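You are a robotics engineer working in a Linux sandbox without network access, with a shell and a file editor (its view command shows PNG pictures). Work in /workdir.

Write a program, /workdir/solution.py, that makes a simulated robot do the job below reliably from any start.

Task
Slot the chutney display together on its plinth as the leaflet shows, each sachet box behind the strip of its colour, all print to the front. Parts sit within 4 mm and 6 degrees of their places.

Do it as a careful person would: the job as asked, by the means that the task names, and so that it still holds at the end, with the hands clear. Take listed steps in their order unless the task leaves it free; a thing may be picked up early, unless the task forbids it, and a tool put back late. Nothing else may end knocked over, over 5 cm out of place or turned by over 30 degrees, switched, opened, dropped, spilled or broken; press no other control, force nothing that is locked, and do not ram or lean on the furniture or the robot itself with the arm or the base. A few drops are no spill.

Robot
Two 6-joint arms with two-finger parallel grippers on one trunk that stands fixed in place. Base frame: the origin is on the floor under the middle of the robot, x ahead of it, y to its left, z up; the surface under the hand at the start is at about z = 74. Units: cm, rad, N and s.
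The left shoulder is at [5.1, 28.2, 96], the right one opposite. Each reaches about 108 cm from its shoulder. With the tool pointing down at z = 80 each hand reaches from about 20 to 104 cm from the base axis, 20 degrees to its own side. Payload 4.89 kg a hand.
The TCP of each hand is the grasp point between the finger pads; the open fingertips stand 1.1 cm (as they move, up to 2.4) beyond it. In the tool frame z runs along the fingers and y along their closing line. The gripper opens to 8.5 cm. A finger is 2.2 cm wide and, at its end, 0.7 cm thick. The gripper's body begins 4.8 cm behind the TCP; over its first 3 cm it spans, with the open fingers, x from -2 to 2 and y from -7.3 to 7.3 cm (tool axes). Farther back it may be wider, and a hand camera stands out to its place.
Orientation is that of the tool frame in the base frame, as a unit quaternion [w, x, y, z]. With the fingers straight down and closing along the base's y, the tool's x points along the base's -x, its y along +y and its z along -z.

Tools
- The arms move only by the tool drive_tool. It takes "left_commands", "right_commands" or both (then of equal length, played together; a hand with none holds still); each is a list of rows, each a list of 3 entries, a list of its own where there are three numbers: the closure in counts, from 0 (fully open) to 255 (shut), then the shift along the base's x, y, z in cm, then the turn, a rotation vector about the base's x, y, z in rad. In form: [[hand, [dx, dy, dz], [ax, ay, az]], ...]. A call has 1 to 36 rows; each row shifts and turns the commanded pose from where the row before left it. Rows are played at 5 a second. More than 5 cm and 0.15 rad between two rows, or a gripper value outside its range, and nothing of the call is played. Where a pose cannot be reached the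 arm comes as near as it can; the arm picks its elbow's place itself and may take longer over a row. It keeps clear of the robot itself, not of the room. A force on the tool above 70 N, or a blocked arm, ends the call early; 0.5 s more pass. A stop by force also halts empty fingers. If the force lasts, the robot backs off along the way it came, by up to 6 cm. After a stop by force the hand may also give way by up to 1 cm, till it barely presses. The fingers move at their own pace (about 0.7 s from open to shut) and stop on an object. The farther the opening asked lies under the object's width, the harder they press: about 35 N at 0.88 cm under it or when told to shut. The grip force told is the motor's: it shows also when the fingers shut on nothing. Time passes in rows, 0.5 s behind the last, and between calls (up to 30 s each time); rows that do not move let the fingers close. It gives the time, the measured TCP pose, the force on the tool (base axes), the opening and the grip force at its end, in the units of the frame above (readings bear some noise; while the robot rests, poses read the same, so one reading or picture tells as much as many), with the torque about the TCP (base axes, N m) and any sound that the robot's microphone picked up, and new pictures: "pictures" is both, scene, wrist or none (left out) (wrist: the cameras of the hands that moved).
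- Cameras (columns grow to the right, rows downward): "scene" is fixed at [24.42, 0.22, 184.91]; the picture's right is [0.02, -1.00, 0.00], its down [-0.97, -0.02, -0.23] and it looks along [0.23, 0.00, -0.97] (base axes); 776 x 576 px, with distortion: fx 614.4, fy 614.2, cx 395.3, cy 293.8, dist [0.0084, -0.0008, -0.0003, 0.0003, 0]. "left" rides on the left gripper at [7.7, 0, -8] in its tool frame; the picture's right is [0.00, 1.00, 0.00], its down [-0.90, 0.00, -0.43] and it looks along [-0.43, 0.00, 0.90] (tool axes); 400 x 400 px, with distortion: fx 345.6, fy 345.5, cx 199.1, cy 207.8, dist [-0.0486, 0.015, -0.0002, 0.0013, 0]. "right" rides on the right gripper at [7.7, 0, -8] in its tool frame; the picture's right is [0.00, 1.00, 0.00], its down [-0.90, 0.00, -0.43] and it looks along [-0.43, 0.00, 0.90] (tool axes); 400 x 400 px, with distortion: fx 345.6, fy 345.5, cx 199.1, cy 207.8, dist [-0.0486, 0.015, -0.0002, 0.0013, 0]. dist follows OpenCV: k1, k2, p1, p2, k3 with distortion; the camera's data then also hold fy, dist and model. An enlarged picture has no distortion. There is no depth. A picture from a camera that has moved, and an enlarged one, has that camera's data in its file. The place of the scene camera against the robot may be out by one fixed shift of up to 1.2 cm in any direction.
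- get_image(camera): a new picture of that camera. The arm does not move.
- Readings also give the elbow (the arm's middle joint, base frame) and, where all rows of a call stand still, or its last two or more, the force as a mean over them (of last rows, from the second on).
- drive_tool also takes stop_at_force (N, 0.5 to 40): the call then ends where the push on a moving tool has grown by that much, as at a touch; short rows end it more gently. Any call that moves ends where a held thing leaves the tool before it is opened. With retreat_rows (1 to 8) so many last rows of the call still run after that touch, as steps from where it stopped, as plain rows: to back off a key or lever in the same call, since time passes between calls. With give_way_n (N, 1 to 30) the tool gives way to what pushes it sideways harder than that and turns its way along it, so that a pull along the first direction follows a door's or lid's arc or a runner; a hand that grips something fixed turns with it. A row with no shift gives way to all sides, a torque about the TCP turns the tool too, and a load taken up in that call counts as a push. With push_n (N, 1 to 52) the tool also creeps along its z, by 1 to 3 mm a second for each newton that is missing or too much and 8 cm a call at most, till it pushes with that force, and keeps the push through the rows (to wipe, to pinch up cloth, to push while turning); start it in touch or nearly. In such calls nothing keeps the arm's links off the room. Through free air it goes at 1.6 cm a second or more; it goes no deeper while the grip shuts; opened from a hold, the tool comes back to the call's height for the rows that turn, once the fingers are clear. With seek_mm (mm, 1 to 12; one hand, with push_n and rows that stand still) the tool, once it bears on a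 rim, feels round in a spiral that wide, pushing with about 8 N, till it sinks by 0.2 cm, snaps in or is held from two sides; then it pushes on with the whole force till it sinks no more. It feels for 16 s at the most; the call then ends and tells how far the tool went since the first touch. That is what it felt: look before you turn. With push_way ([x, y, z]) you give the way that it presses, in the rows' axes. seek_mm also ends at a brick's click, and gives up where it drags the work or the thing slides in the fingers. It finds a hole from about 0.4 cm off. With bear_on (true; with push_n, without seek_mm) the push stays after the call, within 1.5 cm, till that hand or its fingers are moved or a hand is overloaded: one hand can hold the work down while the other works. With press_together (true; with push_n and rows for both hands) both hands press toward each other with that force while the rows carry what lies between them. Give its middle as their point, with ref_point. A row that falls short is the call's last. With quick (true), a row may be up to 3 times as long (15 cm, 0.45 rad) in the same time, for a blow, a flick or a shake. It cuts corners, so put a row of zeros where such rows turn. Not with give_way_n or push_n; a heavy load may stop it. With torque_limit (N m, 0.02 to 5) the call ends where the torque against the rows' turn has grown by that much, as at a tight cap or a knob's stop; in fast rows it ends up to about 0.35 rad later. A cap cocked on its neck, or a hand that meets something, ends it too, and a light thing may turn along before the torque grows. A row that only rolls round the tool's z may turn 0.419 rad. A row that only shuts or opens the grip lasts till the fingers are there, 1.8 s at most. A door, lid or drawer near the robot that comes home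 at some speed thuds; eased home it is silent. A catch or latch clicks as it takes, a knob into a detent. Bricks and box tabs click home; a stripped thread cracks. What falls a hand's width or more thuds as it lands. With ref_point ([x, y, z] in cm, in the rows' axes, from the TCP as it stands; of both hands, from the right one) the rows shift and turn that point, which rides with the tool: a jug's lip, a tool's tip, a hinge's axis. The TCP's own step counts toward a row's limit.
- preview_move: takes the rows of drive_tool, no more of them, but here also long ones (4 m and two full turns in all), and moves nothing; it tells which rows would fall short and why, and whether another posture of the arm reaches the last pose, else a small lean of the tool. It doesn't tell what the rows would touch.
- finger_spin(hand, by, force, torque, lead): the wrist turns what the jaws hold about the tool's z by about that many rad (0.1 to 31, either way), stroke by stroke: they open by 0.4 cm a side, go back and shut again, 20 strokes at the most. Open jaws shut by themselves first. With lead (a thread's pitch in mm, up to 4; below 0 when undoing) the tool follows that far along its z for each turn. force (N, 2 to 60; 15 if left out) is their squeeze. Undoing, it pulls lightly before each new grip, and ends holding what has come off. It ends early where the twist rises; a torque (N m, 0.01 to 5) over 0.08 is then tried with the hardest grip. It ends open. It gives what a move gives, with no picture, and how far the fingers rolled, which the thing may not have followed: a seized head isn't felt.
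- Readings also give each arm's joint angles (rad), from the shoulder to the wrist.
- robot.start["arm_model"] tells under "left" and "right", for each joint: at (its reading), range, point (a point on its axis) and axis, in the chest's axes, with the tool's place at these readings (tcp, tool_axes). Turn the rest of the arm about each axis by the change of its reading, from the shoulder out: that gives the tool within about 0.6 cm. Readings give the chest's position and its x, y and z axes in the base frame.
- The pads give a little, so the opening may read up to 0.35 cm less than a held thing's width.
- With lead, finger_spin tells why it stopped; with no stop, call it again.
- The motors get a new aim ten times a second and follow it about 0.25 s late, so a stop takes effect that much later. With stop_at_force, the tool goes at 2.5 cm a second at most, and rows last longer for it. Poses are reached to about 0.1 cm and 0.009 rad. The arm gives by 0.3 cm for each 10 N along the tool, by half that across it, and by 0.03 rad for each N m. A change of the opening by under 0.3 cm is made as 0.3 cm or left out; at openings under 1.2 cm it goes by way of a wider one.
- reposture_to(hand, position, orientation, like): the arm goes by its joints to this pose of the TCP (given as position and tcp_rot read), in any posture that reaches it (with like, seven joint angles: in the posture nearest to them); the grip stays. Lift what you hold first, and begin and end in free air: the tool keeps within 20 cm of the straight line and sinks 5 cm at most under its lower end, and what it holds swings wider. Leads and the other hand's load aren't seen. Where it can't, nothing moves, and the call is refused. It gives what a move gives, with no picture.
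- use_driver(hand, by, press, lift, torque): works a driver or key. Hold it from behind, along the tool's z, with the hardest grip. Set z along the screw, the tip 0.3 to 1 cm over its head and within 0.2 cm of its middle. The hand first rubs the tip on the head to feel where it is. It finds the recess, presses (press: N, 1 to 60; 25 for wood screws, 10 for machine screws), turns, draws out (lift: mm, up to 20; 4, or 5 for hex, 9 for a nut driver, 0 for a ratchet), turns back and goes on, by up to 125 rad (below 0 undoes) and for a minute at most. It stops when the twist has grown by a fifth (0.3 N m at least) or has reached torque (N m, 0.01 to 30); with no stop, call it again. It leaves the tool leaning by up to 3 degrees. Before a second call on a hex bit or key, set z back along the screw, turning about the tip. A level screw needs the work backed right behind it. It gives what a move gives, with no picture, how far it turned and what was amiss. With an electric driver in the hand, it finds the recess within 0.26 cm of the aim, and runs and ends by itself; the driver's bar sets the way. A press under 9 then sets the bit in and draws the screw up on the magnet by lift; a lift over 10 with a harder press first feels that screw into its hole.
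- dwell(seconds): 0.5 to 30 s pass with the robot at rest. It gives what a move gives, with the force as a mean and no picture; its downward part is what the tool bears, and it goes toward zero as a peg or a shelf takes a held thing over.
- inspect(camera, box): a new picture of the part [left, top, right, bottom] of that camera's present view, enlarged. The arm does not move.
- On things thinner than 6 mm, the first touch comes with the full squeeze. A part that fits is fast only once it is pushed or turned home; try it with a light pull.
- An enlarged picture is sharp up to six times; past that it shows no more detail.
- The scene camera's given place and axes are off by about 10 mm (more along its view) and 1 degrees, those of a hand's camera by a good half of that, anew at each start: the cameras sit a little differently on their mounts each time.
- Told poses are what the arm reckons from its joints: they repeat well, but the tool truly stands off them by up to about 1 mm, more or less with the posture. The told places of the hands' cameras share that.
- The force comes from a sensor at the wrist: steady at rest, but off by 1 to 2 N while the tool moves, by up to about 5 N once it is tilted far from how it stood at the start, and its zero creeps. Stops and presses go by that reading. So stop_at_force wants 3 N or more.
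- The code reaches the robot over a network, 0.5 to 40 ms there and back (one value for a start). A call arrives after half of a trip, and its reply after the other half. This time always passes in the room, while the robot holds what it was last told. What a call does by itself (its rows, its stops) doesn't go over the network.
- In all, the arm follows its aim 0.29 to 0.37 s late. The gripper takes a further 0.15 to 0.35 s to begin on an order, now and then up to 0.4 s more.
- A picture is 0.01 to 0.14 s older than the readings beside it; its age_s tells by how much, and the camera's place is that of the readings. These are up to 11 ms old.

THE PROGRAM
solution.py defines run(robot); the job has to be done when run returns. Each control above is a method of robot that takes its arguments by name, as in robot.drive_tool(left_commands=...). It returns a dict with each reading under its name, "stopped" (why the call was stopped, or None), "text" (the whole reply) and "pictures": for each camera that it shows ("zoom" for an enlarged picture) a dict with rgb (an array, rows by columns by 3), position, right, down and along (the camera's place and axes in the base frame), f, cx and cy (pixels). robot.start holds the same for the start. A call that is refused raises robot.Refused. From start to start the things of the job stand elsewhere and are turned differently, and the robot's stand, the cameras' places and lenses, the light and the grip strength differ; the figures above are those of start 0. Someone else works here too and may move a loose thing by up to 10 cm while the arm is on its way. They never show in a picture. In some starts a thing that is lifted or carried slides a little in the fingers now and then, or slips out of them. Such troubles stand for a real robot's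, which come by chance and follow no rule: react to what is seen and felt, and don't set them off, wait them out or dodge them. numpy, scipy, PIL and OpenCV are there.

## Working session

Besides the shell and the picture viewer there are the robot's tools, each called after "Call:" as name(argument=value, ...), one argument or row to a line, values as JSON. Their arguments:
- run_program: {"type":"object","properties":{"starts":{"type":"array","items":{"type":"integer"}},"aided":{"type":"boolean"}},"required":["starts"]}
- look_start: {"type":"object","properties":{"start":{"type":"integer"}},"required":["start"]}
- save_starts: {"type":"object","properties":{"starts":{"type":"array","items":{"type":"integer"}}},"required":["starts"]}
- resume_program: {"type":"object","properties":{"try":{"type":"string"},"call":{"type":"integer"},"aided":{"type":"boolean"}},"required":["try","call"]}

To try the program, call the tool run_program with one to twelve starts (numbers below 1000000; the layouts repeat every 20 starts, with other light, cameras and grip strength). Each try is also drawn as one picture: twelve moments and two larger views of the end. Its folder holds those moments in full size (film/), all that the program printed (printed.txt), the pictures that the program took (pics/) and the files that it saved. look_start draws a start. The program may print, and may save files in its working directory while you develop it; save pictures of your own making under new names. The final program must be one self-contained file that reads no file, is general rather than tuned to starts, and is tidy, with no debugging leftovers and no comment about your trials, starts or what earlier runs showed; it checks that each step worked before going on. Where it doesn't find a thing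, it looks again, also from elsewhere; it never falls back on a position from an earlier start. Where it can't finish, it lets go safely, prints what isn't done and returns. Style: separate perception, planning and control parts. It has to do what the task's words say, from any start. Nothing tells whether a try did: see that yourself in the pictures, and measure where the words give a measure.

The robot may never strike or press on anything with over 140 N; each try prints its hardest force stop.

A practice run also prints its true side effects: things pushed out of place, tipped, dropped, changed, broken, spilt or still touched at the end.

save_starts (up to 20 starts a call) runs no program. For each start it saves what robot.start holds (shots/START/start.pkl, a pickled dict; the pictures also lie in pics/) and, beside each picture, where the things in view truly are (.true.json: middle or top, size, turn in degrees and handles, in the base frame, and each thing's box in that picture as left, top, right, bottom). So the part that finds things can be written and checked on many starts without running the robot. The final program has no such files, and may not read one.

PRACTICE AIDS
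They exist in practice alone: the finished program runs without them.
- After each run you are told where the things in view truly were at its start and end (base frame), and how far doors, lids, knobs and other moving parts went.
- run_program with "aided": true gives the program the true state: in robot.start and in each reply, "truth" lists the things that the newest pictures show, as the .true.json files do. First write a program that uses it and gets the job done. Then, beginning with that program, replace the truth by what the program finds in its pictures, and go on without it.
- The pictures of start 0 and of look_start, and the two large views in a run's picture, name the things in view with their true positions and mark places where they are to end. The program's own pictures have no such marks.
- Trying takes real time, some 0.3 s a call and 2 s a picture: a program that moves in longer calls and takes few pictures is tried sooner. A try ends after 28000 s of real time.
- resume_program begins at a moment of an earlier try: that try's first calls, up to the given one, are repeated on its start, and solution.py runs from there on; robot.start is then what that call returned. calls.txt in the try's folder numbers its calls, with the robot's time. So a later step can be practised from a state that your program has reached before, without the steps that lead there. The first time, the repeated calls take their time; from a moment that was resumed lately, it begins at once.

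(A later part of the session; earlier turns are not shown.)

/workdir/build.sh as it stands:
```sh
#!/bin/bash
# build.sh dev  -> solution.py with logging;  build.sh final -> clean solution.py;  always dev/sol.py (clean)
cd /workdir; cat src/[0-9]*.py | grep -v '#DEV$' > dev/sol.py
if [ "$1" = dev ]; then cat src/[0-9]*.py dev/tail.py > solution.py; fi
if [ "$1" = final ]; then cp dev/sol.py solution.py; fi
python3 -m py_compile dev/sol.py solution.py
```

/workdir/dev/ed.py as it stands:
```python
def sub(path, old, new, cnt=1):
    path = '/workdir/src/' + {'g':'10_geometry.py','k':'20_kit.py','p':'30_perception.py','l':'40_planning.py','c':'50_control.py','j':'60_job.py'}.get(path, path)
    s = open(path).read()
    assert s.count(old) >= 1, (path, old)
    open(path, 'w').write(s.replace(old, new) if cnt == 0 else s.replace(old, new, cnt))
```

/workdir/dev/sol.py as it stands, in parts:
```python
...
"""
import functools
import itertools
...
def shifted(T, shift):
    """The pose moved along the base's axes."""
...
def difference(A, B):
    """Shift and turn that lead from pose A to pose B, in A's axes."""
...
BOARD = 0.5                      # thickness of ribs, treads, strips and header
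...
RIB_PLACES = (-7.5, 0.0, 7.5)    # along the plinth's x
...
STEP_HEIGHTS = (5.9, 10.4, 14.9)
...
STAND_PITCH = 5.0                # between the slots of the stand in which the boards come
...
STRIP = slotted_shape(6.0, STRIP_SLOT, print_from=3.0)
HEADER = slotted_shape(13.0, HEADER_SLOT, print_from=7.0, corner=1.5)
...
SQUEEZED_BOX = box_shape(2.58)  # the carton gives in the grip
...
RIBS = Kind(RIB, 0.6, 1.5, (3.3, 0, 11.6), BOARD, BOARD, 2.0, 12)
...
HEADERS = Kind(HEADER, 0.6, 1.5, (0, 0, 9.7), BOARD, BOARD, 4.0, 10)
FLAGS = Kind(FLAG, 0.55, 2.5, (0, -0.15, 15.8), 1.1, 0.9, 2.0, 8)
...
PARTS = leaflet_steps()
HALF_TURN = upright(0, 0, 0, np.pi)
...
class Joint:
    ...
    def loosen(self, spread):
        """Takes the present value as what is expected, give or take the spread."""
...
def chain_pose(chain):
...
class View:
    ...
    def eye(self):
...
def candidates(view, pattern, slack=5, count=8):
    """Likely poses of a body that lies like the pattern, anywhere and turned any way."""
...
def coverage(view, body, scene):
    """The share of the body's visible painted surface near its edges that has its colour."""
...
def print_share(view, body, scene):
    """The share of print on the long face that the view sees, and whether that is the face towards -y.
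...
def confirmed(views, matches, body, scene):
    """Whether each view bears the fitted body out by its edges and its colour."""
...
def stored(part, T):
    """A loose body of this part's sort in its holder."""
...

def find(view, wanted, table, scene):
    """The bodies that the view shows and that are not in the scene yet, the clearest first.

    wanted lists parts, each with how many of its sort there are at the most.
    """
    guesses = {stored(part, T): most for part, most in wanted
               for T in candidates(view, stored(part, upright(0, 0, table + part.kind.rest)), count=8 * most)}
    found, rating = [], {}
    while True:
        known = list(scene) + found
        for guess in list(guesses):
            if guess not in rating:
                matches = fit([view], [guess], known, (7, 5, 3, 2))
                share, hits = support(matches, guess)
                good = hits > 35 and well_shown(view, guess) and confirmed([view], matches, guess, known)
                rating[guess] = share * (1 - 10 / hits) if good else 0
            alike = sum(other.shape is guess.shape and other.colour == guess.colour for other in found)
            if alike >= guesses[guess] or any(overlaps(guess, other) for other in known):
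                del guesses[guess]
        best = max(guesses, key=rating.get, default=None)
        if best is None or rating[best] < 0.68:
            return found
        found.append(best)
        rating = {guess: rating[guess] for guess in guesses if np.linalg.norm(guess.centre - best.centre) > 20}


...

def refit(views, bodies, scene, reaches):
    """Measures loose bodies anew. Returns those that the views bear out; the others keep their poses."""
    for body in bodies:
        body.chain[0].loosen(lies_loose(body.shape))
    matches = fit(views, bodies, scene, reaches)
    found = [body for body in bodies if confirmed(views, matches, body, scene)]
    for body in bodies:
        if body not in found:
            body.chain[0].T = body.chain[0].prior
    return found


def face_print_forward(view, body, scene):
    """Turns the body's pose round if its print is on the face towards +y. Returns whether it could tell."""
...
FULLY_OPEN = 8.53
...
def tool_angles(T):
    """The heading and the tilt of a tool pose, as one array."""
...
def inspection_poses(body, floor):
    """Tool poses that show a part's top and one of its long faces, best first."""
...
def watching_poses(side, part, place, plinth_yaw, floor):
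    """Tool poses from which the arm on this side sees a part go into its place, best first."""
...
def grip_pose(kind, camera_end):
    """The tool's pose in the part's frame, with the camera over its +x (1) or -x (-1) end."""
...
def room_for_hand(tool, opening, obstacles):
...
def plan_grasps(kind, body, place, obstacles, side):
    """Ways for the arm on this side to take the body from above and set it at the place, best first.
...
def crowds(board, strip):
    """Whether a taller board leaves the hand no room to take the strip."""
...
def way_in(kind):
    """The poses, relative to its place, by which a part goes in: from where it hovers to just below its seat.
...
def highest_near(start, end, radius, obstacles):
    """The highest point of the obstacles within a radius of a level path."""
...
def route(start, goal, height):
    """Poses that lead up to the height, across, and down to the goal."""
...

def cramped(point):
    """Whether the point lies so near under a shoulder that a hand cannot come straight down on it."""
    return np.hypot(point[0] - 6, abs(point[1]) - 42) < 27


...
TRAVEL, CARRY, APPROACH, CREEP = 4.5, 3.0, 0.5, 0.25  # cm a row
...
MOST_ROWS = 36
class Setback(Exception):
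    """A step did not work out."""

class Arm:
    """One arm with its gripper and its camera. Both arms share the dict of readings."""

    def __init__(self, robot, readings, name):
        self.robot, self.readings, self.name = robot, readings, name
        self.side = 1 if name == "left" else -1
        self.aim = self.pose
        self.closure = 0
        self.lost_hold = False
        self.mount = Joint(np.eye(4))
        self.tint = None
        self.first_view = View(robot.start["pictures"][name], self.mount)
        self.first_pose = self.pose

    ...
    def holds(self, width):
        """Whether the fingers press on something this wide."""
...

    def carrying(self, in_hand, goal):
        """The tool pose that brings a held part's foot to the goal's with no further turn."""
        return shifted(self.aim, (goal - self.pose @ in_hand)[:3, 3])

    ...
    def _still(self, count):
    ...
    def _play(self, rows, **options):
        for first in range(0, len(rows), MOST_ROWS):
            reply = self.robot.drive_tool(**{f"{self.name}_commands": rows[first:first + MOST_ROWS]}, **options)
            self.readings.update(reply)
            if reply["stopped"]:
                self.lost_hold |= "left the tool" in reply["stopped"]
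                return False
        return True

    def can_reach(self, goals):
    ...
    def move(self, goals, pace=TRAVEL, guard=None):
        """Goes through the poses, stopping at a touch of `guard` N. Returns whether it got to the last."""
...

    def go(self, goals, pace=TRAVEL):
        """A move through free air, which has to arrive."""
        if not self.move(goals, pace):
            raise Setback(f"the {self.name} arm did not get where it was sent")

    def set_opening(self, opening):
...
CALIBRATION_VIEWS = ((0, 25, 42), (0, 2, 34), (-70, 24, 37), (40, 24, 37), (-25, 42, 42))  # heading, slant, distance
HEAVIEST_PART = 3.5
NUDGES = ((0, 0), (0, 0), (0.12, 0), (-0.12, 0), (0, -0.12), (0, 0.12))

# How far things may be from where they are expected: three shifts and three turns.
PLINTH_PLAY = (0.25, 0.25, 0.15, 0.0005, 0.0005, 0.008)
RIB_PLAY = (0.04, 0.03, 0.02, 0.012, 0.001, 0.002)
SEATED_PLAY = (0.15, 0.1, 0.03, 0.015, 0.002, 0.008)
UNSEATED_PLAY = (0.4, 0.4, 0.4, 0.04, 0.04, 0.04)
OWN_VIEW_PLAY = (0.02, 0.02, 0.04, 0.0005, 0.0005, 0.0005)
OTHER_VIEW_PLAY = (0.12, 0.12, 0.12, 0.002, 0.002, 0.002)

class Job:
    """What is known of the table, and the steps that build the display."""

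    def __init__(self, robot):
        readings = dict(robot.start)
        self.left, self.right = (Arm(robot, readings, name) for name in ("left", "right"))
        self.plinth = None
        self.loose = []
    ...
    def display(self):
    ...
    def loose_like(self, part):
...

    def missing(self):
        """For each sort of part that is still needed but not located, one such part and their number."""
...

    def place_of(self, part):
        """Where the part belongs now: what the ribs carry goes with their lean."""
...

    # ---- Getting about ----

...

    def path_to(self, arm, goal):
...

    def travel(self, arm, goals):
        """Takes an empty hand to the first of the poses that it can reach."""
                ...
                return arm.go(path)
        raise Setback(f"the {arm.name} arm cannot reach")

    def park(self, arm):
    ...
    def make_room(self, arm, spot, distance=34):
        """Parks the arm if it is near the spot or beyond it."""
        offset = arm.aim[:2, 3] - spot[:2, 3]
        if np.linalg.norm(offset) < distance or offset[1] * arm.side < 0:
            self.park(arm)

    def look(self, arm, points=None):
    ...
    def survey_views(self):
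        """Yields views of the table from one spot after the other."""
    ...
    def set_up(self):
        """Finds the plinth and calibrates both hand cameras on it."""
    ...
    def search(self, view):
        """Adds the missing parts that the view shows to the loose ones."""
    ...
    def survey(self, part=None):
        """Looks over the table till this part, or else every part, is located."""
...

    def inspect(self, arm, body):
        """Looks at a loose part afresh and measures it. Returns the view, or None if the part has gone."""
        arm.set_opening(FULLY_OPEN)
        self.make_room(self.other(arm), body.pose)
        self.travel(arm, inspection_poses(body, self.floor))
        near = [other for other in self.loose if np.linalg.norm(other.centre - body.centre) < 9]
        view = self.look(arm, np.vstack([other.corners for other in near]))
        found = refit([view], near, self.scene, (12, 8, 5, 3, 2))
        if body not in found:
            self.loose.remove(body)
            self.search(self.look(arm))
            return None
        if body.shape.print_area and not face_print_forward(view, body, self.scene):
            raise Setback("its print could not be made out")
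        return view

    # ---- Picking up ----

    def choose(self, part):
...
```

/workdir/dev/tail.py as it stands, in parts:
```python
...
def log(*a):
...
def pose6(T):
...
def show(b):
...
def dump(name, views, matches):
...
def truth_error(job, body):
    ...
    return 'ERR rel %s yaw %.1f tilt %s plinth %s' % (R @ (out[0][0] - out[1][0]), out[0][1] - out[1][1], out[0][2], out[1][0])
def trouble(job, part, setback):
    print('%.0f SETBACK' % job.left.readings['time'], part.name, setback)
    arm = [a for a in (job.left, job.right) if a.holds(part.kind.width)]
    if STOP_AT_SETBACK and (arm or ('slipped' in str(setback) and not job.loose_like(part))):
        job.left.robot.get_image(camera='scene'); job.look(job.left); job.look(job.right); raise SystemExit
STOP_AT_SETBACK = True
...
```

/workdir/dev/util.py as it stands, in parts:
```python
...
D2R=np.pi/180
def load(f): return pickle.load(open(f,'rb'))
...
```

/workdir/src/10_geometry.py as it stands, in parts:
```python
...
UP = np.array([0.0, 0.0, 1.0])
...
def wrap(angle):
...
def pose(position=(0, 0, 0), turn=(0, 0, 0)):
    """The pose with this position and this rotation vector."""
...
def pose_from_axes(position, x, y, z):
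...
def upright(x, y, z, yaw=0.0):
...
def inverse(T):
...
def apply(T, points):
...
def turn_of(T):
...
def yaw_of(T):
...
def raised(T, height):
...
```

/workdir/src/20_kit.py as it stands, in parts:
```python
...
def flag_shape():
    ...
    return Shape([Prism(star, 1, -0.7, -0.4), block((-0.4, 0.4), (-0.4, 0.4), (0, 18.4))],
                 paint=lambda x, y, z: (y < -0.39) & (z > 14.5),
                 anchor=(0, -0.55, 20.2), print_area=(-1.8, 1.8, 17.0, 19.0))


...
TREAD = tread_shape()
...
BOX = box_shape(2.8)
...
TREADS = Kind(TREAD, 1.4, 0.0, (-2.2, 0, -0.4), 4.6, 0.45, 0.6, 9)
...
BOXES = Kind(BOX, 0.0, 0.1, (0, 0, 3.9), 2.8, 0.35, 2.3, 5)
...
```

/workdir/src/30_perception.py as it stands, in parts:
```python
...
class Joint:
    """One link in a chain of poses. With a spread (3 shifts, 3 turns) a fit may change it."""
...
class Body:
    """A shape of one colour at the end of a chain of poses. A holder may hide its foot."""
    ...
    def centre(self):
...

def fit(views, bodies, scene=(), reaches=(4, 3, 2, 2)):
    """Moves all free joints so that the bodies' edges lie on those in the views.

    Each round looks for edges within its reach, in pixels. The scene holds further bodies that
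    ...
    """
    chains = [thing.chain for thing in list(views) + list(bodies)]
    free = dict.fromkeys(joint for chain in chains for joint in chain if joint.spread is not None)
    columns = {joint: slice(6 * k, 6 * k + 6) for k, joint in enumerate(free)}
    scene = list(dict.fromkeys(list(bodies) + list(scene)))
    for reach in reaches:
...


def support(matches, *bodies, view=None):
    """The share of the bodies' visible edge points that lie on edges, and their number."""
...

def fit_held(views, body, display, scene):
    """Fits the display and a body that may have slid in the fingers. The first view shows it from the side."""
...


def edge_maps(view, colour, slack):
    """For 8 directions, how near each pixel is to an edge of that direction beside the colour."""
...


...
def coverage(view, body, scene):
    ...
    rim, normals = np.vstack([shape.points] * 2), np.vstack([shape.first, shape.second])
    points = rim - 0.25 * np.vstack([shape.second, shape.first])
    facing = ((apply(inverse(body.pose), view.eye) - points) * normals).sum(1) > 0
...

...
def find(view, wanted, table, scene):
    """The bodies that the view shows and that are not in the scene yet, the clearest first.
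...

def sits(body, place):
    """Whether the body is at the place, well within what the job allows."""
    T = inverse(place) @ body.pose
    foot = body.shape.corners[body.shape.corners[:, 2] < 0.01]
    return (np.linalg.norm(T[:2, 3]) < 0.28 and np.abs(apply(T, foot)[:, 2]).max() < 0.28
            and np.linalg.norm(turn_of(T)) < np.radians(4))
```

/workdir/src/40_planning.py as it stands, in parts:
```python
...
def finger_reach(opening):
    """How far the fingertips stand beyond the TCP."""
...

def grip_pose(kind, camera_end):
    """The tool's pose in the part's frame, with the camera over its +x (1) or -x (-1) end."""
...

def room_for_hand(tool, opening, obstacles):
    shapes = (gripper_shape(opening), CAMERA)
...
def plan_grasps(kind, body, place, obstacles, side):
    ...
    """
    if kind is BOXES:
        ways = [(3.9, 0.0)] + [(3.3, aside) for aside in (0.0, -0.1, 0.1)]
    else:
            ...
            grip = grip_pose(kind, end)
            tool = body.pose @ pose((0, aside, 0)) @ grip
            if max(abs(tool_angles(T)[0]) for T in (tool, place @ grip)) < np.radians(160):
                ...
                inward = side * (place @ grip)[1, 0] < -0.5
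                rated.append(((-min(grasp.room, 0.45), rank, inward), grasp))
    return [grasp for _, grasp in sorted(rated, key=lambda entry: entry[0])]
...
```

View /tmp/z.png

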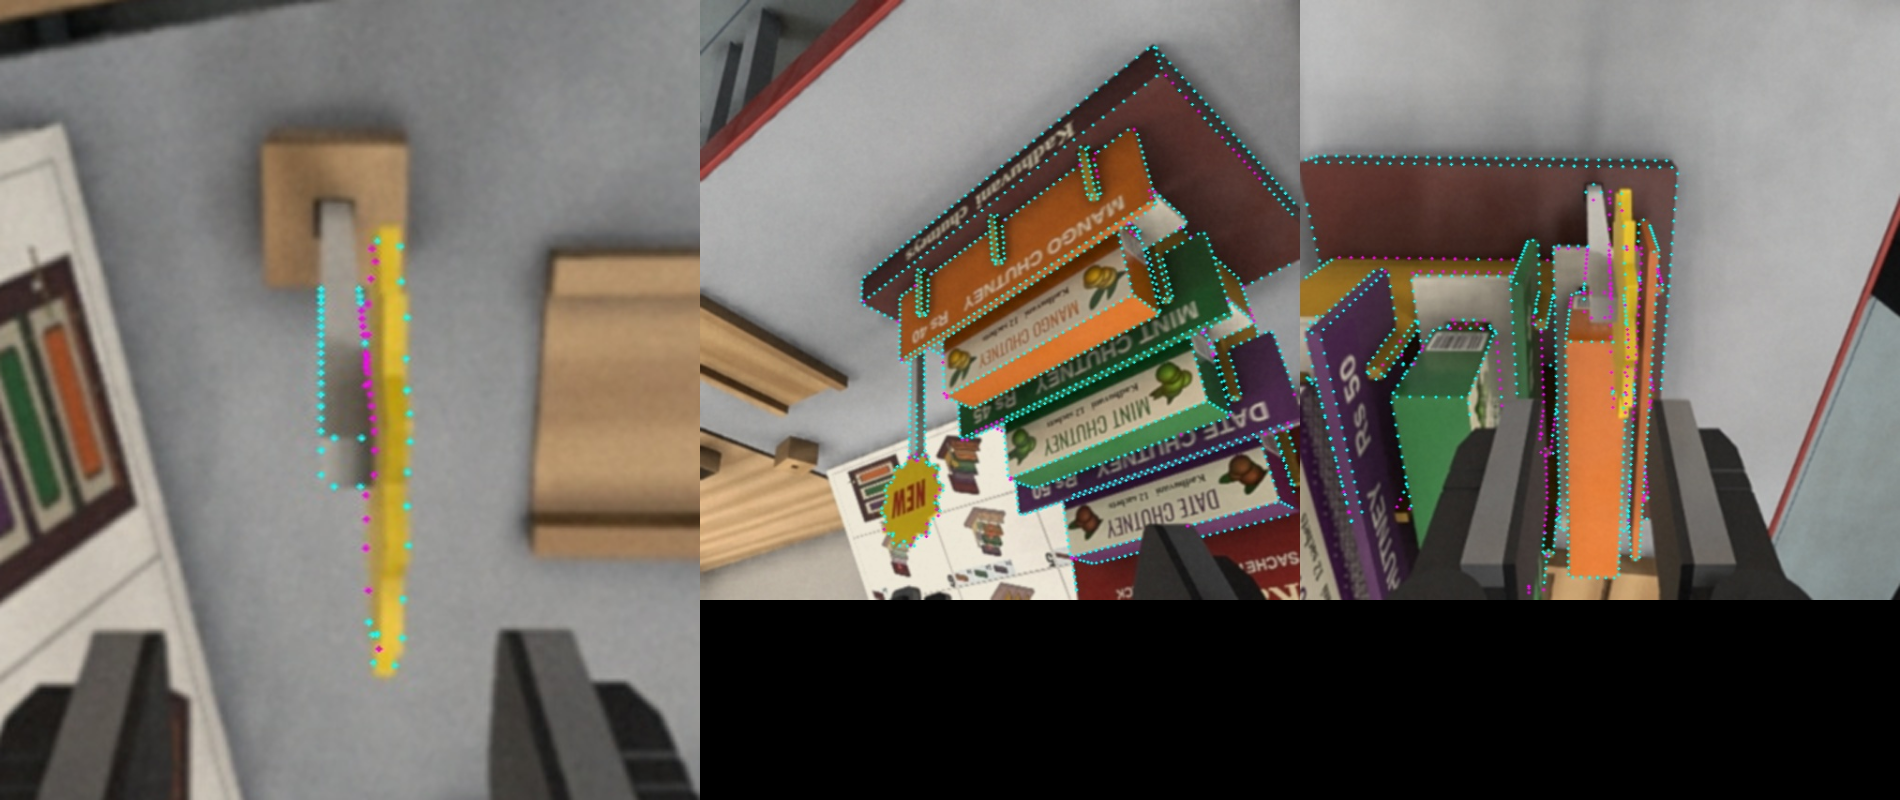

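```bash
cd /workdir/dev; cat > tr.py <<'E'
from util import *
def things(s):
    d={}
    for f in glob.glob(f'/workdir/shots/{s}/pics/*.true.json'):
        j=json.load(open(f)); L=j.get('things',j) if isinstance(j,dict) else j
        for t in L: d[(t['name'],tuple(t['centre']))]=t
    return list(d.values())
def body(t,shape):
    return Body(shape,'x',Joint(upright(*t['centre'],t['yaw']*D2R)@pose(-shape.centre)))
if __name__=='__main__':
  for s in range(20):
    L=things(s); tr=[body(t,TREAD) for t in L if t['name']=='display tread']; bx=[body(t,BOX) for t in L if 'sachet' in t['name']]
    b=max(tr,key=lambda b:b.centre[0]); row=[]
    for op,aside,up in ((5.9,0,0),(5.5,0,0),(5.3,0,0),(5.3,0.1,0.15),(5.2,0.1,0.25)):
        best=-1
        for end in (1,-1):
            for sg in (1,-1):
                tool=raised(b.pose@pose((0,aside*sg,0))@grip_pose(TREADS,end),up)
                best=max(best,room_for_hand(tool,op,bx))
        row.append(best)
    m=min(bx,key=lambda x:np.linalg.norm(x.centre-b.centre))
    print(s,len(tr),np.array(row),apply(inverse(b.pose),m.centre)[:2],'%.0f'%np.degrees(wrap(2*(yaw_of(m.pose)-yaw_of(b.pose)))/2))
E
python3 tr.py
```

```text
0 3 [2.29 2.43 2.5  2.64 2.7 ] [-6.21  9.49] 2
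1 3 [0.07 0.23 0.31 0.44 0.51] [-1.66  7.73] -11
2 3 [1.4  1.55 1.62 1.76 1.82] [-6.46  7.77] 9
3 3 [2.12 2.26 2.33 2.47 2.53] [-4.31  8.85] 9
4 3 [0.17 0.32 0.41 0.54 0.61] [-6.57  6.35] 10
5 3 [0.   0.   0.   0.   0.07] [-2.85  7.  ] -1
6 3 [1.03 1.2  1.27 1.41 1.47] [-3.61  8.72] -5
7 3 [2.38 2.52 2.59 2.73 2.79] [2.42 9.29] -13
8 3 [0.68 0.85 0.94 1.05 1.11] [-1.74  8.42] -12
9 3 [1.5  1.65 1.72 1.86 1.93] [0.33 8.84] -10
10 3 [3.83 3.96 4.02 4.16 4.22] [-3.41 11.47] -3
11 3 [0.13 0.27 0.35 0.48 0.55] [-1.11  7.67] -11
12 3 [0.33 0.41 0.48 0.6  0.67] [-7.39  8.05] -4
13 3 [1.52 1.67 1.74 1.88 1.95] [-7.25  7.77] 9
14 3 [2.38 2.52 2.59 2.72 2.79] [-6.17  8.73] 10
15 3 [2.45 2.55 2.59 2.68 2.73] [-9.41  7.03] 13
16 3 [1.49 1.64 1.71 1.85 1.92] [-1.78  9.07] -6
17 3 [2.83 2.98 3.04 3.18 3.25] [-4.48 10.42] -2
18 3 [1.04 1.16 1.23 1.32 1.37] [-8.04  8.06] 0
19 3 [0.39 0.54 0.63 0.76 0.82] [-2.09  7.92] -5
```

```bash
cd /workdir; for r in 019_start0 019_start2 020_start3 020_start4; do grep -B3 -A1 "line up.*box\|PLACED.*box" runs/$r/log.txt | grep "ERR\|support \['0\.[0-9]*/[0-9]*', '[01]\.[0-9]*/[0-9]*', '" | sed "s/['\"]//g; s/  */ /g; s/slip.*//; s/plinth.*//; s/display//; s/support//" | paste - - | cut -c1-140; done; grep -h "lowered" runs/019*/log.txt runs/020*/log.txt | awk '{k=$4; if ($3=="header"||$3=="flag") {k=$3; v=$4} else v=$5; a[k]=a[k]" "v} END {for (k in a) print k, a[k]}'
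```

```text
 552  [0.97/100, 1.00/40, 0.96/177, 0.81/21] 	 552  0.92 cover 1.00 ERR rel [ 0.02 0.02 -0.01] yaw -0.2 tilt 0 
 563  [0.90/91, 1.00/72, 0.93/172, 0.72/23] 	 563  0.90 cover 1.00 ERR rel [ 0.01 -0.02 -0.06] yaw -0.3 tilt 0 
 597  [0.90/93, 1.00/40, 0.94/177, 1.00/2] 	 597  0.90 cover 1.00 ERR rel [0.01 0.01 0.03] yaw -0.3 tilt 0 
 609  [0.96/98, 1.00/72, 0.95/177, 0.29/2] 	 609  0.90 cover 1.00 ERR rel [ 0. -0.01 -0.06] yaw 0.0 tilt 0 
 643  [0.97/100, 1.00/45, 0.93/111, 0.00/0] 	 643  0.87 cover 1.00 ERR rel [0. 0.01 0.12] yaw -0.3 tilt 0 
 655  [0.94/96, 0.99/71, 0.93/112, 0.68/15] 	 655  0.87 cover 1.00 ERR rel [-0.06 -0.06 -0.04] yaw 0.2 tilt 0 
 596  [0.92/96, 0.84/46, 0.92/172, 0.76/22] 	 596  0.83 cover 1.00 ERR rel [-0.02 0.09 -0.03] yaw -0.0 tilt 0 
 608  [0.87/86, 0.96/69, 0.93/173, 0.53/17] 	 608  0.84 cover 1.00 ERR rel [-0.05 -0.01 -0. ] yaw -0.2 tilt 0 
 648  [0.89/93, 1.00/55, 0.91/172, 0.00/0] 	 648  0.82 cover 1.00 ERR rel [-0.09 0.09 0.05] yaw 0.1 tilt 0 
 657  [0.92/96, 0.97/58, 0.90/169, 0.33/1] 	 657  0.81 cover 1.00 ERR rel [-0.11 0.08 0.11] yaw 0.3 tilt 0 
 670  [0.94/95, 0.99/71, 0.91/171, 0.43/3] 	 670  0.82 cover 1.00 ERR rel [-0.11 0.03 -0.02] yaw -0.4 tilt 0 
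 704  [0.91/96, 0.97/58, 0.84/123, 0.74/17] 	 704  0.77 cover 1.00 ERR rel [-0.14 0.12 0.05] yaw -0.1 tilt 0 
 715  [0.88/88, 0.97/70, 0.88/134, 0.46/12] 	 715  0.80 cover 1.00 ERR rel [-0.07 -0.02 -0.03] yaw -0.3 tilt 0 
 603  [0.95/99, 1.00/36, 0.95/178, 0.80/20] 	 603  0.90 cover 1.00 ERR rel [-0.06 0. -0. ] yaw -0.2 tilt 0 
 614  [0.89/89, 1.00/72, 0.96/181, 0.77/23] 	 614  0.90 cover 1.00 ERR rel [-0.05 -0.01 -0.03] yaw 0.0 tilt 0 
 651  [0.94/106, 0.93/54, 0.92/174, 0.33/2] 	 651  0.89 cover 1.00 ERR rel [-0.03 0.07 0.03] yaw -0.4 tilt 1 
 662  [0.96/100, 1.00/78, 0.92/174, 0.00/0] 	 662  0.90 cover 1.00 ERR rel [-0.02 -0.01 -0.05] yaw 0.2 tilt 0 
 695  [0.97/101, 1.00/36, 0.79/111, 0.00/0] 	 695  0.84 cover 1.00 ERR rel [0.01 0.09 0.06] yaw 0.2 tilt 0 
 708  [0.93/93, 1.00/72, 0.84/127, 0.80/16] 	 708  0.85 cover 1.00 ERR rel [-0.02 0.03 -0.04] yaw 0.3 tilt 0 
 571  [0.95/98, 1.00/47, 0.93/175, 0.41/11] 	 571  0.88 cover 1.00 ERR rel [-0.07 0.02 0.04] yaw -0.9 tilt 0 
 582  [0.91/91, 0.99/71, 0.93/175, 0.43/15] 	 582  0.87 cover 1.00 ERR rel [-0.14 -0.06 -0.03] yaw -0.8 tilt 0 
 618  [0.91/94, 1.00/47, 0.94/176, 0.25/1] 	 618  0.88 cover 1.00 ERR rel [-0.12 -0.08 0.01] yaw -0.2 tilt 0 
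 630  [0.95/96, 0.99/71, 0.95/176, 0.29/2] 	 630  0.89 cover 1.00 ERR rel [-0.08 -0.02 -0.05] yaw -0.3 tilt 0 
 665  [0.98/101, 0.98/47, 0.91/118, 0.90/18] 	 665  0.84 cover 1.00 ERR rel [-0.09 -0.07 0.02] yaw -0.2 tilt 0 
 678  [0.93/94, 0.99/71, 0.82/120, 0.62/15] 	 678  0.84 cover 1.00 ERR rel [-0.02 -0.1 -0.01] yaw -0.3 tilt 0 
flag  1.91 0.13 1.84 0.09
strip  0.01 0.00 0.00 0.00 -0.01 -0.04 0.02 -0.03 -0.03 0.05 -0.04 -0.05
box  0.03 0.07 0.09 0.07 0.11 0.10 0.08 0.08 0.06 0.03 0.03 0.11 0.10
rib  -0.05 -0.04 0.00 -0.01 0.04 0.08 0.02 0.01 0.03 -0.03 -0.03 0.04 -0.01 0.03 0.08
tread  -0.07 -0.08 -0.04 -0.01 0.02 0.03 -0.04 -0.03 -0.04 0.01 -0.02 -0.03 0.01 0.03
header  0.03 0.04 0.12 2.01 2.00 2.01 -0.01
```

```bash
cd /workdir && cp -r src /tmp/src_020 && python3 - <<'E'
import sys,re; sys.path.insert(0,'dev')
from ed import sub
# ---- perception
sub('k',"(y < -0.39) & (z > 14.5)","y < -0.41")
sub('p',"rim - 0.25 * np","rim - 0.15 * np")
sub('p','''def fit(views, bodies, scene=(), reaches=(4, 3, 2, 2)):
    """Moves all free joints so that the bodies' edges lie on those in the views.
''','''def fit(views, bodies, scene=(), reaches=(4, 3, 2, 2), only=None):
    """Moves all free joints, or only the one, so that the bodies' edges lie on those in the views.
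''')
sub('p',"""    free = dict.fromkeys(joint for chain in chains for joint in chain if joint.spread is not None)
""","""    free = dict.fromkeys(joint for chain in chains for joint in chain
                         if joint.spread is not None and only in (None, joint))
""")
s=open('src/30_perception.py').read()
a=s.index('def fit_held('); b=s.index('def edge_maps(')
s=s[:a]+'''def fit_with_display(views, body, display, scene):
    """Fits the display and a body that may have slid or turned on the second joint of its chain.

    The first view shows the body from the side.
    """
    joint, start = body.chain[1], body.chain[1].T
    fit(views, display, scene + [body], (7, 5, 3))
    results = []
    for turn in (None, 0, 0.2, -0.2, 0.45, -0.45):
        joint.T = start @ pose(turn=(0, turn or 0, 0))
        if turn is not None:
            fit(views[:1], [body], scene, (22, 16, 12, 9), only=joint)
            fit(views, [body], scene, (14, 10), only=joint)
        matches = fit(views, [body], scene, (7, 5, 3, 2), only=joint)
        results.append((min(support(matches, body, view=view)[0] for view in views), joint.T))
        if results[-1][0] > 0.8:
            break
    if len(results) > 1: log("   hypotheses", np.array([r[0] for r in results]))  #DEV
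    joint.T = max(results, key=lambda result: result[0])[1]
    return fit(views, display + [body], scene, (4, 3, 2, 2))


'''+s[b:]
a=s.index('def sits(')
s=s[:a]+'''def sits(body, place):
    """Whether the body is at the place, well within what the job allows."""
    shape, T = body.shape, inverse(place) @ body.pose
    foot = shape.points[shape.points[:, 2] < 0.01]
    return (np.linalg.norm((apply(T, shape.centre) - shape.centre)[:2]) < 0.28
            and np.abs(apply(T, foot)[:, 2]).max() < 0.28 and np.linalg.norm(turn_of(T)) < np.radians(4))
'''
open('src/30_perception.py','w').write(s)

# ---- planning
s=open('src/40_planning.py').read()
a=s.index('def grip_pose('); b=s.index('def room_for_hand(')
s=s[:a]+'''def grip_pose(kind, camera_end, lean=0.0):
    """The tool's pose in the part's frame, with the camera over its +x (1) or -x (-1) end.

    The lean is about the part's length, through the fingertips.
    """
    x, y, z = kind.grip
    tips = pose((x * camera_end if x < 0 else x, y, z), (lean, 0, 0))
    return tips @ pose_from_axes(finger_reach(kind.width) * UP, (camera_end, 0, 0), (0, -camera_end, 0), -UP)


'''+s[b:]
sub_old=s[s.index("    if kind is BOXES:\n        ways"):s.index("            tool = body.pose @ pose((0, aside, 0)) @ grip")]
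s=s.replace(sub_old,'''    ways = [(round(kind.width + 2.2, 1), 0, 0)]  # opening, step aside, lean
    if kind is BOXES:
        ways = [(3.9, 0, 0)] + [(3.3, aside, 0) for aside in (0, -0.1, 0.1)]
    elif kind is TREADS:
        ways = [(5.9, 0, 0)] + [(5.4, 0, lean) for lean in (0, 0.1, -0.1, 0.2, -0.2)]
    rated = []
    for rank, (opening, aside, lean) in enumerate(ways):
        for end in (1, -1):
            grip = grip_pose(kind, end, lean)
''')
s=s.replace("rated.append(((-min(grasp.room, 0.45), rank, inward), grasp))","rated.append(((-min(grasp.room, 0.3), rank, inward), grasp))")
open('src/40_planning.py','w').write(s)

# ---- control
sub('c','''    def go(self, goals''','''    def feel_in(self, force):
        """Presses down and feels round in a small spiral for the opening."""
        self._play(self._still(2), push_n=force, push_way=[0, 0, -1], seek_mm=3)
        log("feel", self.readings["text"][:self.readings["text"].find("time")][:300].replace("\\n", " "), self.pose[:3, 3] - self.aim[:3, 3])  #DEV
        self.aim = pose(self.pose[:3, 3]) @ pose(turn=turn_of(self.aim))

    def go(self, goals''')
E
cat > /tmp/job_new.py <<'E'
E
sed -n 1,30p src/60_job.py >/dev/null; grep -n "text" runs/020_start3/calls.txt | head -2; python3 - <<'E'
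import pickle
d=pickle.load(open('/workdir/shots/0/start.pkl','rb')); print(d.keys()); print(d.get('text','')[:600])
E
```

```text
dict_keys(['stopped', 'text', 'time', 'left_position', 'left_tcp_rot', 'left_contact_force', 'left_wrist_torque', 'left_width', 'left_grip_force', 'left_joint angles', 'left_elbow', 'right_position', 'right_tcp_rot', 'right_contact_force', 'right_wrist_torque', 'right_width', 'right_grip_force', 'right_joint angles', 'right_elbow', 'chest position', 'chest axes', 'pictures', 'arm_model'])
time: 0.0
left_position: [49.7, 25.82, 108.58]
left_tcp_rot: [0.0, -0.001, 1.0, -0.001]
left_contact_force: [0.0, 0.0, 0.0]
left_wrist_torque: [0.0, 0.0, 0.0]
left_width: 8.53
left_grip_force: 0.1
left_joint angles: [0.061, -0.099, 0.0, 1.812, 1.712, 1.569, 0.063]
left_elbow: [1.79, 41.59, 138.3]
right_position: [64.56, -21.07, 100.38]
right_tcp_rot: [0.0, 0.0, 1.0, 0.0]
right_contact_force: [0.0, 0.0, 0.0]
right_wrist_torque: [0.0, 0.0, 0.0]
right_width: 8.53
right_grip_force: 0.0
right_joint angles: [0.126, 0.319, 0.0, 1.557, 1.876, 1.571, 0.126]
right_elbow: [19.09, -39.59, 136.39]
chest po
```

```bash
cd /workdir && python3 - <<'E'
import sys,re; sys.path.insert(0,'dev')
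from ed import sub
s=open('src/60_job.py').read()
a=s.index('    # ---- Picking up ----')
s=s[:a]+'''    def follow_plinth(self):
        """Finds the display again after it has been moved."""
        for view in self.survey_views():
            if follow_display(view, self.display):
                return
        raise Setback("the plinth was not found again")

    # ---- Picking up ----

    def choose(self, part):
        """The loose body to use for this part, and the arm that lies nearer to it."""
        if not self.loose_like(part):
            self.survey(part)
        if not self.loose_like(part):
            raise Setback("it was not found")
        body = min(self.loose_like(part), key=lambda body: body.centre[0])
        beside = body.centre[1] - self.plinth.centre[1]
        middle = abs(beside) < 17
        return body, (self.left if (body.centre[1] > 5 if middle else beside > 0) else self.right)

    def grasp_for(self, arm, part, body):
        """The best grasp of the body that the arm can reach, with the pose above it."""
        obstacles = [other for other in self.scene if other is not body]
        for grasp in plan_grasps(part.kind, body, self.place_of(part), obstacles, arm.side):
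            above = raised(grasp.tool, grip_depth(part.kind) + 2.5)
            if grasp.room > 0.05 and arm.can_reach(self.path_to(arm, above) + [grasp.tool]):
                return grasp, above
        raise OutOfReach("no grasp of it has room and is in reach")

    def pick(self, arm, part, body):
        """Grips the body and lifts it clear of its holder."""
        kind = part.kind
        wide = self.inspect(arm, body)
        grasp, above = self.grasp_for(arm, part, body)
        arm.set_opening(grasp.opening)
        self.travel(arm, [above])
        wide.chain[0].loosen(OTHER_VIEW_PLAY)
        if body not in refit([wide, self.look(arm)], self.near(body), self.scene, (6, 4, 3, 2)):
            raise Setback("it was no longer where it had been seen")
        grasp, above = self.grasp_for(arm, part, body)
        log("grasp", show(body), "opening", grasp.opening, "room %.2f" % grasp.room, np.degrees(tool_angles(grasp.tool)))  #DEV
        arm.set_opening(grasp.opening)
        arm.go([above])
        if not arm.move([grasp.tool], APPROACH, guard=6):
            raise Setback("the fingers touched something on the way down")
        unloaded = arm.force
        arm.set_opening(kind.width - kind.squeeze)
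        log("gripped", arm.width, arm.readings[f"{arm.name}_grip_force"], arm.readings[f"{arm.name}_contact_force"])  #DEV
        if not arm.holds(kind.width):
            raise Setback("the fingers did not close on it")
        gripped = arm.aim
        free = arm.move([shifted(gripped, 3 * body.pose[:3, 2])], APPROACH, guard=12)
        log("lifted", free, arm.force - unloaded, arm.width)  #DEV
        if not arm.holds(kind.width):
            raise Setback("it slipped out of the fingers")
        if not free or (unloaded - arm.force)[2] > HEAVIEST_PART:
            arm.move([gripped], CREEP, guard=12)
            raise Setback("it did not come free of its holder")
        self.loose.remove(body)
        arm.load = Load(part, held(part, arm.pose, grasp.in_hand), upright(*body.pose[:3, 3], yaw_of(body.pose)))

    def carry(self, arm, goal):
        """Brings the arm's load over everything to this pose."""
        tool = goal @ inverse(arm.load.in_hand)
        corners = apply(goal, arm.load.body.shape.corners) - tool[:3, 3]
        top = highest_near(arm.aim[:3, 3], tool[:3, 3], np.linalg.norm(corners[:, :2], axis=1).max() + 3, self.scene)
        path = route(arm.aim, tool, max(top + 2.5, self.table + 22) - corners[:, 2].min())
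        arrived = arm.move(path[:2], CARRY)
        arm.check_load()
        if not arrived:
            raise OutOfReach("it could not be carried there")
        arm.move([tool], APPROACH, guard=6)
        arm.check_load()

    def release(self, arm, kind):
        """Opens the fingers a little and draws them up off the part."""
        arm.set_opening(kind.width + (0.4 if kind is BOXES else 0.9))
        arm.load = None
        arm.move([raised(arm.aim, grip_depth(kind) + 3)], APPROACH, guard=8)

    def put_down(self, arm, spots):
        """Sets the load down at the first of these poses near by that takes it, or else where it last touched."""
        part, in_hand = arm.load.part, arm.load.in_hand
        clear = part.kind.sunk + 0.8
        for spot, aside in itertools.product(spots, (0, 0.1, -0.1, 0.2, -0.2, 0.3, -0.3, 0)):
            goal = spot @ pose((0, aside, 0))
            over = raised(goal @ inverse(in_hand), clear)
            arm.move([raised(arm.aim, max(0, over[2, 3] - arm.aim[2, 3]))], APPROACH, guard=25)
            arm.move([over], APPROACH, guard=6)
            seat = arm.carrying(in_hand, goal)
            arm.move([raised(seat, clear), seat], CREEP, guard=part.kind.push)
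            log("put down", aside, "%.2f" % (arm.pose[2, 3] - seat[2, 3]), arm.force)  #DEV
            if arm.pose[2, 3] - seat[2, 3] < 0.6 or not arm.holds(part.kind.width):
                break
        self.release(arm, part.kind)
        self.loose.append(stored(part, goal))

    def set_back(self, arm, header, strip):
        """Moves the header one slot away from the strip in the stand, to make room for the hand."""
        self.pick(arm, next(part for part in PARTS if part.kind is HEADERS), header)
        home = arm.load.home
        away = home[:3, 1] * np.sign(home[:3, 1] @ (header.centre - strip.centre))
        self.put_down(arm, [shifted(home, STAND_PITCH * away), home])

    # ---- Setting down ----

    def posts(self, arm, part):
        return watching_poses(arm.side, part, self.place_of(part), yaw_of(self.plinth.pose), self.floor)

    def watch(self, arm, part, skip=0):
        """Sends the free arm to where it sees the part's place, leaving out the first few such posts."""
        arm.set_opening(FULLY_OPEN)
        self.travel(arm, self.posts(arm, part)[skip:])

    def measure(self, arm, part, body):
        """Fits the display and a body by its place to both cameras' views. Returns whether the body is borne out.

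        Where it is not, the other arm looks again from elsewhere.
        """
        watcher, plinth, joint = self.other(arm), self.plinth.chain[0], body.chain[1]
        expected = plinth.T, joint.T
        display_seen = False
        for skip in range(3):
            if skip:
                self.watch(watcher, part, skip)
            views = [self.look(watcher, np.vstack([body.corners, self.plinth.corners])), self.look(arm)]
            for view, play in zip(views, (OTHER_VIEW_PLAY, OWN_VIEW_PLAY)):
                view.chain[0].loosen(play)
            plinth.loosen(PLINTH_PLAY)
            matches = fit_with_display(views, body, self.display, self.scene)
            dump("measure", views, matches); log("   support", ["%.2f/%d" % support(matches, b, view=v) for b in (body, self.plinth) for v in views], "slip", pose6(inverse(joint.prior) @ joint.T), "plinth", pose6(inverse(plinth.prior) @ plinth.T), "view", pose6(inverse(views[0].chain[0].prior) @ views[0].chain[0].T)[:22])  #DEV
            log("   display %.2f" % support(matches, *self.display, view=views[0])[0], "cover %.2f" % coverage(views[0], body, self.scene), truth_error(self, body), "print", body.shape.print_area and print_share(views[0], body, self.scene))  #DEV
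            if support(matches, *self.display, view=views[0])[0] > 0.55:
                display_seen = True
                if confirmed(views[:1], matches, body, self.scene):
                    return True
            plinth.T, joint.T = expected
            log("NOTE not borne out")  #DEV
        if not display_seen:
            raise PlinthMoved("the plinth was no longer where it had been")
        return False

    def line_up(self, arm, nudge):
        """Corrects the load's pose till it hovers over its place. Returns the tool's poses for the way in."""
        part, body = arm.load.part, arm.load.body
        for _ in range(5):
            arm.check_load()
            if not self.measure(arm, part, body):
                raise Setback("it could not be made out in the hand")
            way = [self.place_of(part) @ pose((*nudge, 0)) @ stage for stage in way_in(part.kind)]
            hover = way[0]
            miss = difference(hover, body.pose)
            log("line up", part.name, pose6(inverse(hover) @ body.pose), "ribs", self.rib_offsets(part)[:, 0] if part.kind not in (RIBS, FLAGS) else "")  #DEV
            arm.move([hover @ inverse(arm.load.in_hand)], APPROACH, guard=6)
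            if np.linalg.norm(miss[:3]) < 0.5 and np.linalg.norm(miss[3:]) < 0.025:
                tool = arm.carrying(arm.load.in_hand, hover)
                return [stage @ inverse(hover) @ tool for stage in way]
        raise Setback("it could not be lined up with its place")

    def seat(self, arm):
        """Lowers the load into its place, trying again where it catches."""
        part, body = arm.load.part, arm.load.body
        kind = part.kind
        for nudge in NUDGES:
            hover, near, *way = self.line_up(arm, nudge)
            level = way[-1][2, 3] + 0.4
            if arm.move([hover, near], APPROACH, guard=6):
                arm.move(way, CREEP, guard=kind.push)
                log("lowered", part.name, "%.2f" % (arm.pose[2, 3] - level + 0.3), arm.readings[f"{arm.name}_contact_force"], arm.readings[f"{arm.name}_wrist_torque"])  #DEV
                if kind in (HEADERS, FLAGS) and arm.pose[2, 3] > level and arm.holds(kind.width):
                    arm.feel_in(kind.push)
            arm.check_load()
            if arm.pose[2, 3] < level and self.measure(arm, part, body):
                log("seated?", pose6(inverse(self.place_of(part)) @ body.pose))  #DEV
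                if sits(body, self.place_of(part)):
                    return
            log("NOTE again")  #DEV
            arm.move([raised(arm.aim, hover[2, 3] - arm.aim[2, 3])], APPROACH, guard=25)
        raise Setback("it would not go into its place")

    def accept(self, arm, part):
        """Checks that the part sits in its place on its own, and adds it to the display."""
        body = Body(part.kind.shape, part.colour, self.plinth.chain[0], Joint(part.place, UNSEATED_PLAY))
        if not self.measure(arm, part, body):
            raise Setback("it was not in its place after letting go")
        log("PLACED", part.name, pose6(inverse(self.place_of(part)) @ body.pose))  #DEV
        if not sits(body, self.place_of(part)):
            self.loose.append(Body(body.shape, body.colour, Joint(body.pose)))
            raise Setback("it did not sit right after letting go")
        body.chain[1].spread = np.array(RIB_PLAY if part.kind is RIBS else SEATED_PLAY)
        self.placed[part] = body

    # ---- The whole ----

    def install(self, part, swap_arms):
        body, arm = self.choose(part)
        arm, watcher = (self.other(arm), arm) if swap_arms else (arm, self.other(arm))
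        for other in list(self.loose):
            if other.shape is HEADER and body.shape is STRIP and crowds(other, body):
                self.set_back(arm, other, body)
        post = self.posts(watcher, part)[0]
        if np.linalg.norm(post[:2, 3] - body.centre[:2]) > 36:
            self.watch(watcher, part)
        self.pick(arm, part, body)
        self.carry(arm, self.place_of(part) @ way_in(part.kind)[0])
        self.watch(watcher, part)
        self.seat(arm)
        self.release(arm, part.kind)
        self.accept(arm, part)

    def recover(self, part):
        """Leaves both hands empty and clear of the work. What is still held goes back to where it came from."""
        for arm in (self.left, self.right):
            if arm.load and arm.holds(arm.load.part.kind.width):
                with contextlib.suppress(Setback):
                    self.carry(arm, raised(arm.load.home, arm.load.part.kind.sunk + 1.5))
                self.put_down(arm, [arm.load.home])
            elif arm.aim[2, 3] < self.floor - 2 or arm.load:
                self.release(arm, part.kind)

    def persist(self, part):
        """Installs the part, starting afresh after each setback."""
        swap_arms = False
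        for attempt in range(1, ATTEMPTS + 1):
            try:
                return self.install(part, swap_arms)
            except Setback as setback:
                log("SETBACK", part.name, setback)  #DEV
                trouble(self, part, setback)  #DEV
                self.recover(part)
                if attempt == ATTEMPTS:
                    raise Setback(f"the {part.name} failed, as {setback}")
                if isinstance(setback, PlinthMoved):
                    self.follow_plinth()
                swap_arms ^= isinstance(setback, OutOfReach)

    def build(self):
        self.set_up()
        self.survey()
        for part in PARTS:
            self.persist(part)


def run(robot):
    job = Job(robot)
    try:
        job.build()
        print("The display is built.")
    except Setback as setback:
        print(f"Stopped: {setback}.")
        print("Not in place:", ", ".join(part.name for part in PARTS if part not in job.placed))
    for arm in (job.left, job.right):
        with contextlib.suppress(Setback):
            job.park(arm)
'''
open('src/60_job.py','w').write(s)
sub('00_head.py','import functools','import contextlib\nimport functools')
sub('j','HEAVIEST_PART = 3.5\n','HEAVIEST_PART = 3.5\nATTEMPTS = 6\n')
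sub('j','''    def missing(self):''','''    def near(self, body):
        """The loose body and its neighbours."""
        return [other for other in self.loose if np.linalg.norm(other.centre - body.centre) < 9]

    def missing(self):''')
s=open('src/60_job.py').read()
a=s.index('    def place_of('); b=s.index('    # ---- Getting about')
s=s[:a]+'''    def rib_offsets(self, part):
        """How far each rib is out, through its lean and its play, where the part meets it."""
        _, y, z = part.place[:3, 3]
        points = [np.array([x, y, z + part.kind.entry]) for x in RIB_PLACES]
        return np.array([apply(self.placed[rib].chain[1].T @ inverse(rib.place), point) - point
                         for rib, point in zip(PARTS, points)])

    def place_of(self, part):
        """Where the part belongs now: what the ribs carry goes with them."""
        if part.kind in (RIBS, FLAGS):
            return self.plinth.pose @ part.place
        offsets = self.rib_offsets(part)
        return self.plinth.pose @ shifted(part.place, (offsets.min(0) + offsets.max(0)) * (0.5, 0.5, 0))

'''+s[b:]
a=s.index('    def inspect('); b=s.index('    def follow_plinth')
s=s[:a]+'''    def inspect(self, arm, body):
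        """Looks at a loose part afresh, measures it and reads which way its print faces. Returns the view."""
        arm.set_opening(FULLY_OPEN)
        self.make_room(self.other(arm), body.pose)
        self.travel(arm, inspection_poses(body, self.floor))
        near = self.near(body)
        view = self.look(arm, np.vstack([other.corners for other in near]))
        found = refit([view], near, self.scene, (12, 8, 5, 3, 2))
        log("inspect", show(body), body in found, len(found), len(near))  #DEV
        if body not in found:
            self.loose.remove(body)
            self.search(self.look(arm))
            raise Setback("it was no longer where it had been seen")
        if body.shape.print_area and not face_print_forward(view, body, self.scene):
            raise Setback("its print could not be made out")
        return view

'''+s[b:]
s=s.replace('''        raise Setback(f"the {arm.name} arm cannot reach")''','''        raise OutOfReach(f"the {arm.name} arm could not reach")''')
s=s.replace('''        """Parks the arm if it is near the spot or beyond it."""
        offset = arm.aim[:2, 3] - spot[:2, 3]
        if np.linalg.norm(offset) < distance or offset[1] * arm.side < 0:''','''        """Parks an empty hand that is near the spot or beyond it."""
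        offset = arm.aim[:2, 3] - spot[:2, 3]
        if not arm.load and (np.linalg.norm(offset) < distance or offset[1] * arm.side < 0):''')
s=s.replace('''class Job:''','''class PlinthMoved(Setback):
    """The display is not where it was."""


class Job:''')
open('src/60_job.py','w').write(s)

sub('c','''class Arm:''','''class OutOfReach(Setback):
    """An arm cannot get to where a step needs it."""


@dataclass
class Load:
    """A part in the hand."""
    part: Part
    body: Body        # rides with the tool
    home: np.ndarray  # where it was taken from

    @property
    def in_hand(self):
        return chain_pose(self.body.chain[1:])


class Arm:''')
sub('c','''        self.lost_hold = False
''','''        self.load, self.lost_hold = None, False
''')
sub('c','''    def carrying(''','''    def check_load(self):
        """Makes sure that the load is still held, and takes its body along to where the tool is."""
        if not self.holds(self.load.part.kind.width):
            raise Setback("it slipped out of the fingers")
        self.load.body.chain[0].T = self.pose

    def carrying(''')
sub('c','''            reply = self.robot.drive_tool(**{f"{self.name}_commands": rows[first:first + MOST_ROWS]}, **options)
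''','''            try:
                reply = self.robot.drive_tool(**{f"{self.name}_commands": rows[first:first + MOST_ROWS]}, **options)
            except self.robot.Refused as refusal:
                raise Setback(f"a move was refused ({refusal})")
''')
sub('p','''def find(view''','''def held(part, tool, in_hand):
    """The part as a body between the pads, where it may slide and swing."""
    slide = (0.5, 0.015, 0.5, 0.03 if part.kind is TREADS else 0.006, 0.05, 0.005)
    shape = SQUEEZED_BOX if part.kind is BOXES else part.kind.shape
    return Body(shape, part.colour, Joint(tool), Joint(np.eye(4), slide), Joint(in_hand))


def find(view''')
sub('p','''def refit(views''','''def follow_display(view, display):
    """Moves the display, plinth first, to where the view shows it. Returns whether it does show it."""
    joint = display[0].chain[0]
    rated = [(0.7, False, joint.T)]
    for T in candidates(view, display[0], slack=9, count=6):
        joint.T = T if T[:3, 0] @ rated[0][2][:3, 0] > 0 else T @ HALF_TURN
        joint.loosen([2, 2, 0.05, 0.0005, 0.0005, 0.1])
        share, hits = support(fit([view], display, reaches=(16, 12, 8, 5, 3, 2), only=joint), *display)
        rated.append((share * (hits > 150), True, joint.T))
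    _, found, joint.T = max(rated, key=lambda entry: entry[0])
    return found


def refit(views''')
sub('l','''def room_for_hand(''','''def grip_depth(kind):
    """How far the part stands up between the fingers."""
    return (STEP_HEIGHTS[-1] + BOARD if kind is RIBS else kind.shape.upper[2]) - kind.grip[2]


def room_for_hand(''')
s=open('src/40_planning.py').read()
s=s[:s.index('\n\ndef cramped')]
open('src/40_planning.py','w').write(s)
s=open('dev/tail.py').read()
a=s.index('def trouble('); b=s.index('_init = ')
s=s[:a]+'''def trouble(job, part, setback):
    print('%.0f SETBACK' % job.left.readings['time'], part.name, setback)
    log('   at', [(a.name, a.pose[:3, 3], a.width) for a in (job.left, job.right)])
    if 'slipped' in str(setback): job.left.robot.get_image(camera='scene')
'''+s[b:]
open('dev/tail.py','w').write(s)
E
./build.sh dev && python3 -m pyflakes dev/sol.py 2>/dev/null; tail -3 src/40_planning.py
```

```text
    a, b = (np.r_[T[:3, 3], tool_angles(T)] for T in (start, goal))
    count = int(np.ceil(max(np.linalg.norm((b - a)[:3]) / pace, np.linalg.norm((b - a)[3:]) / turn) - 1e-6))
    return [tool_pose(p[:3], p[3], p[4:]) for p in np.linspace(a, b, count + 1)[1:]]
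```

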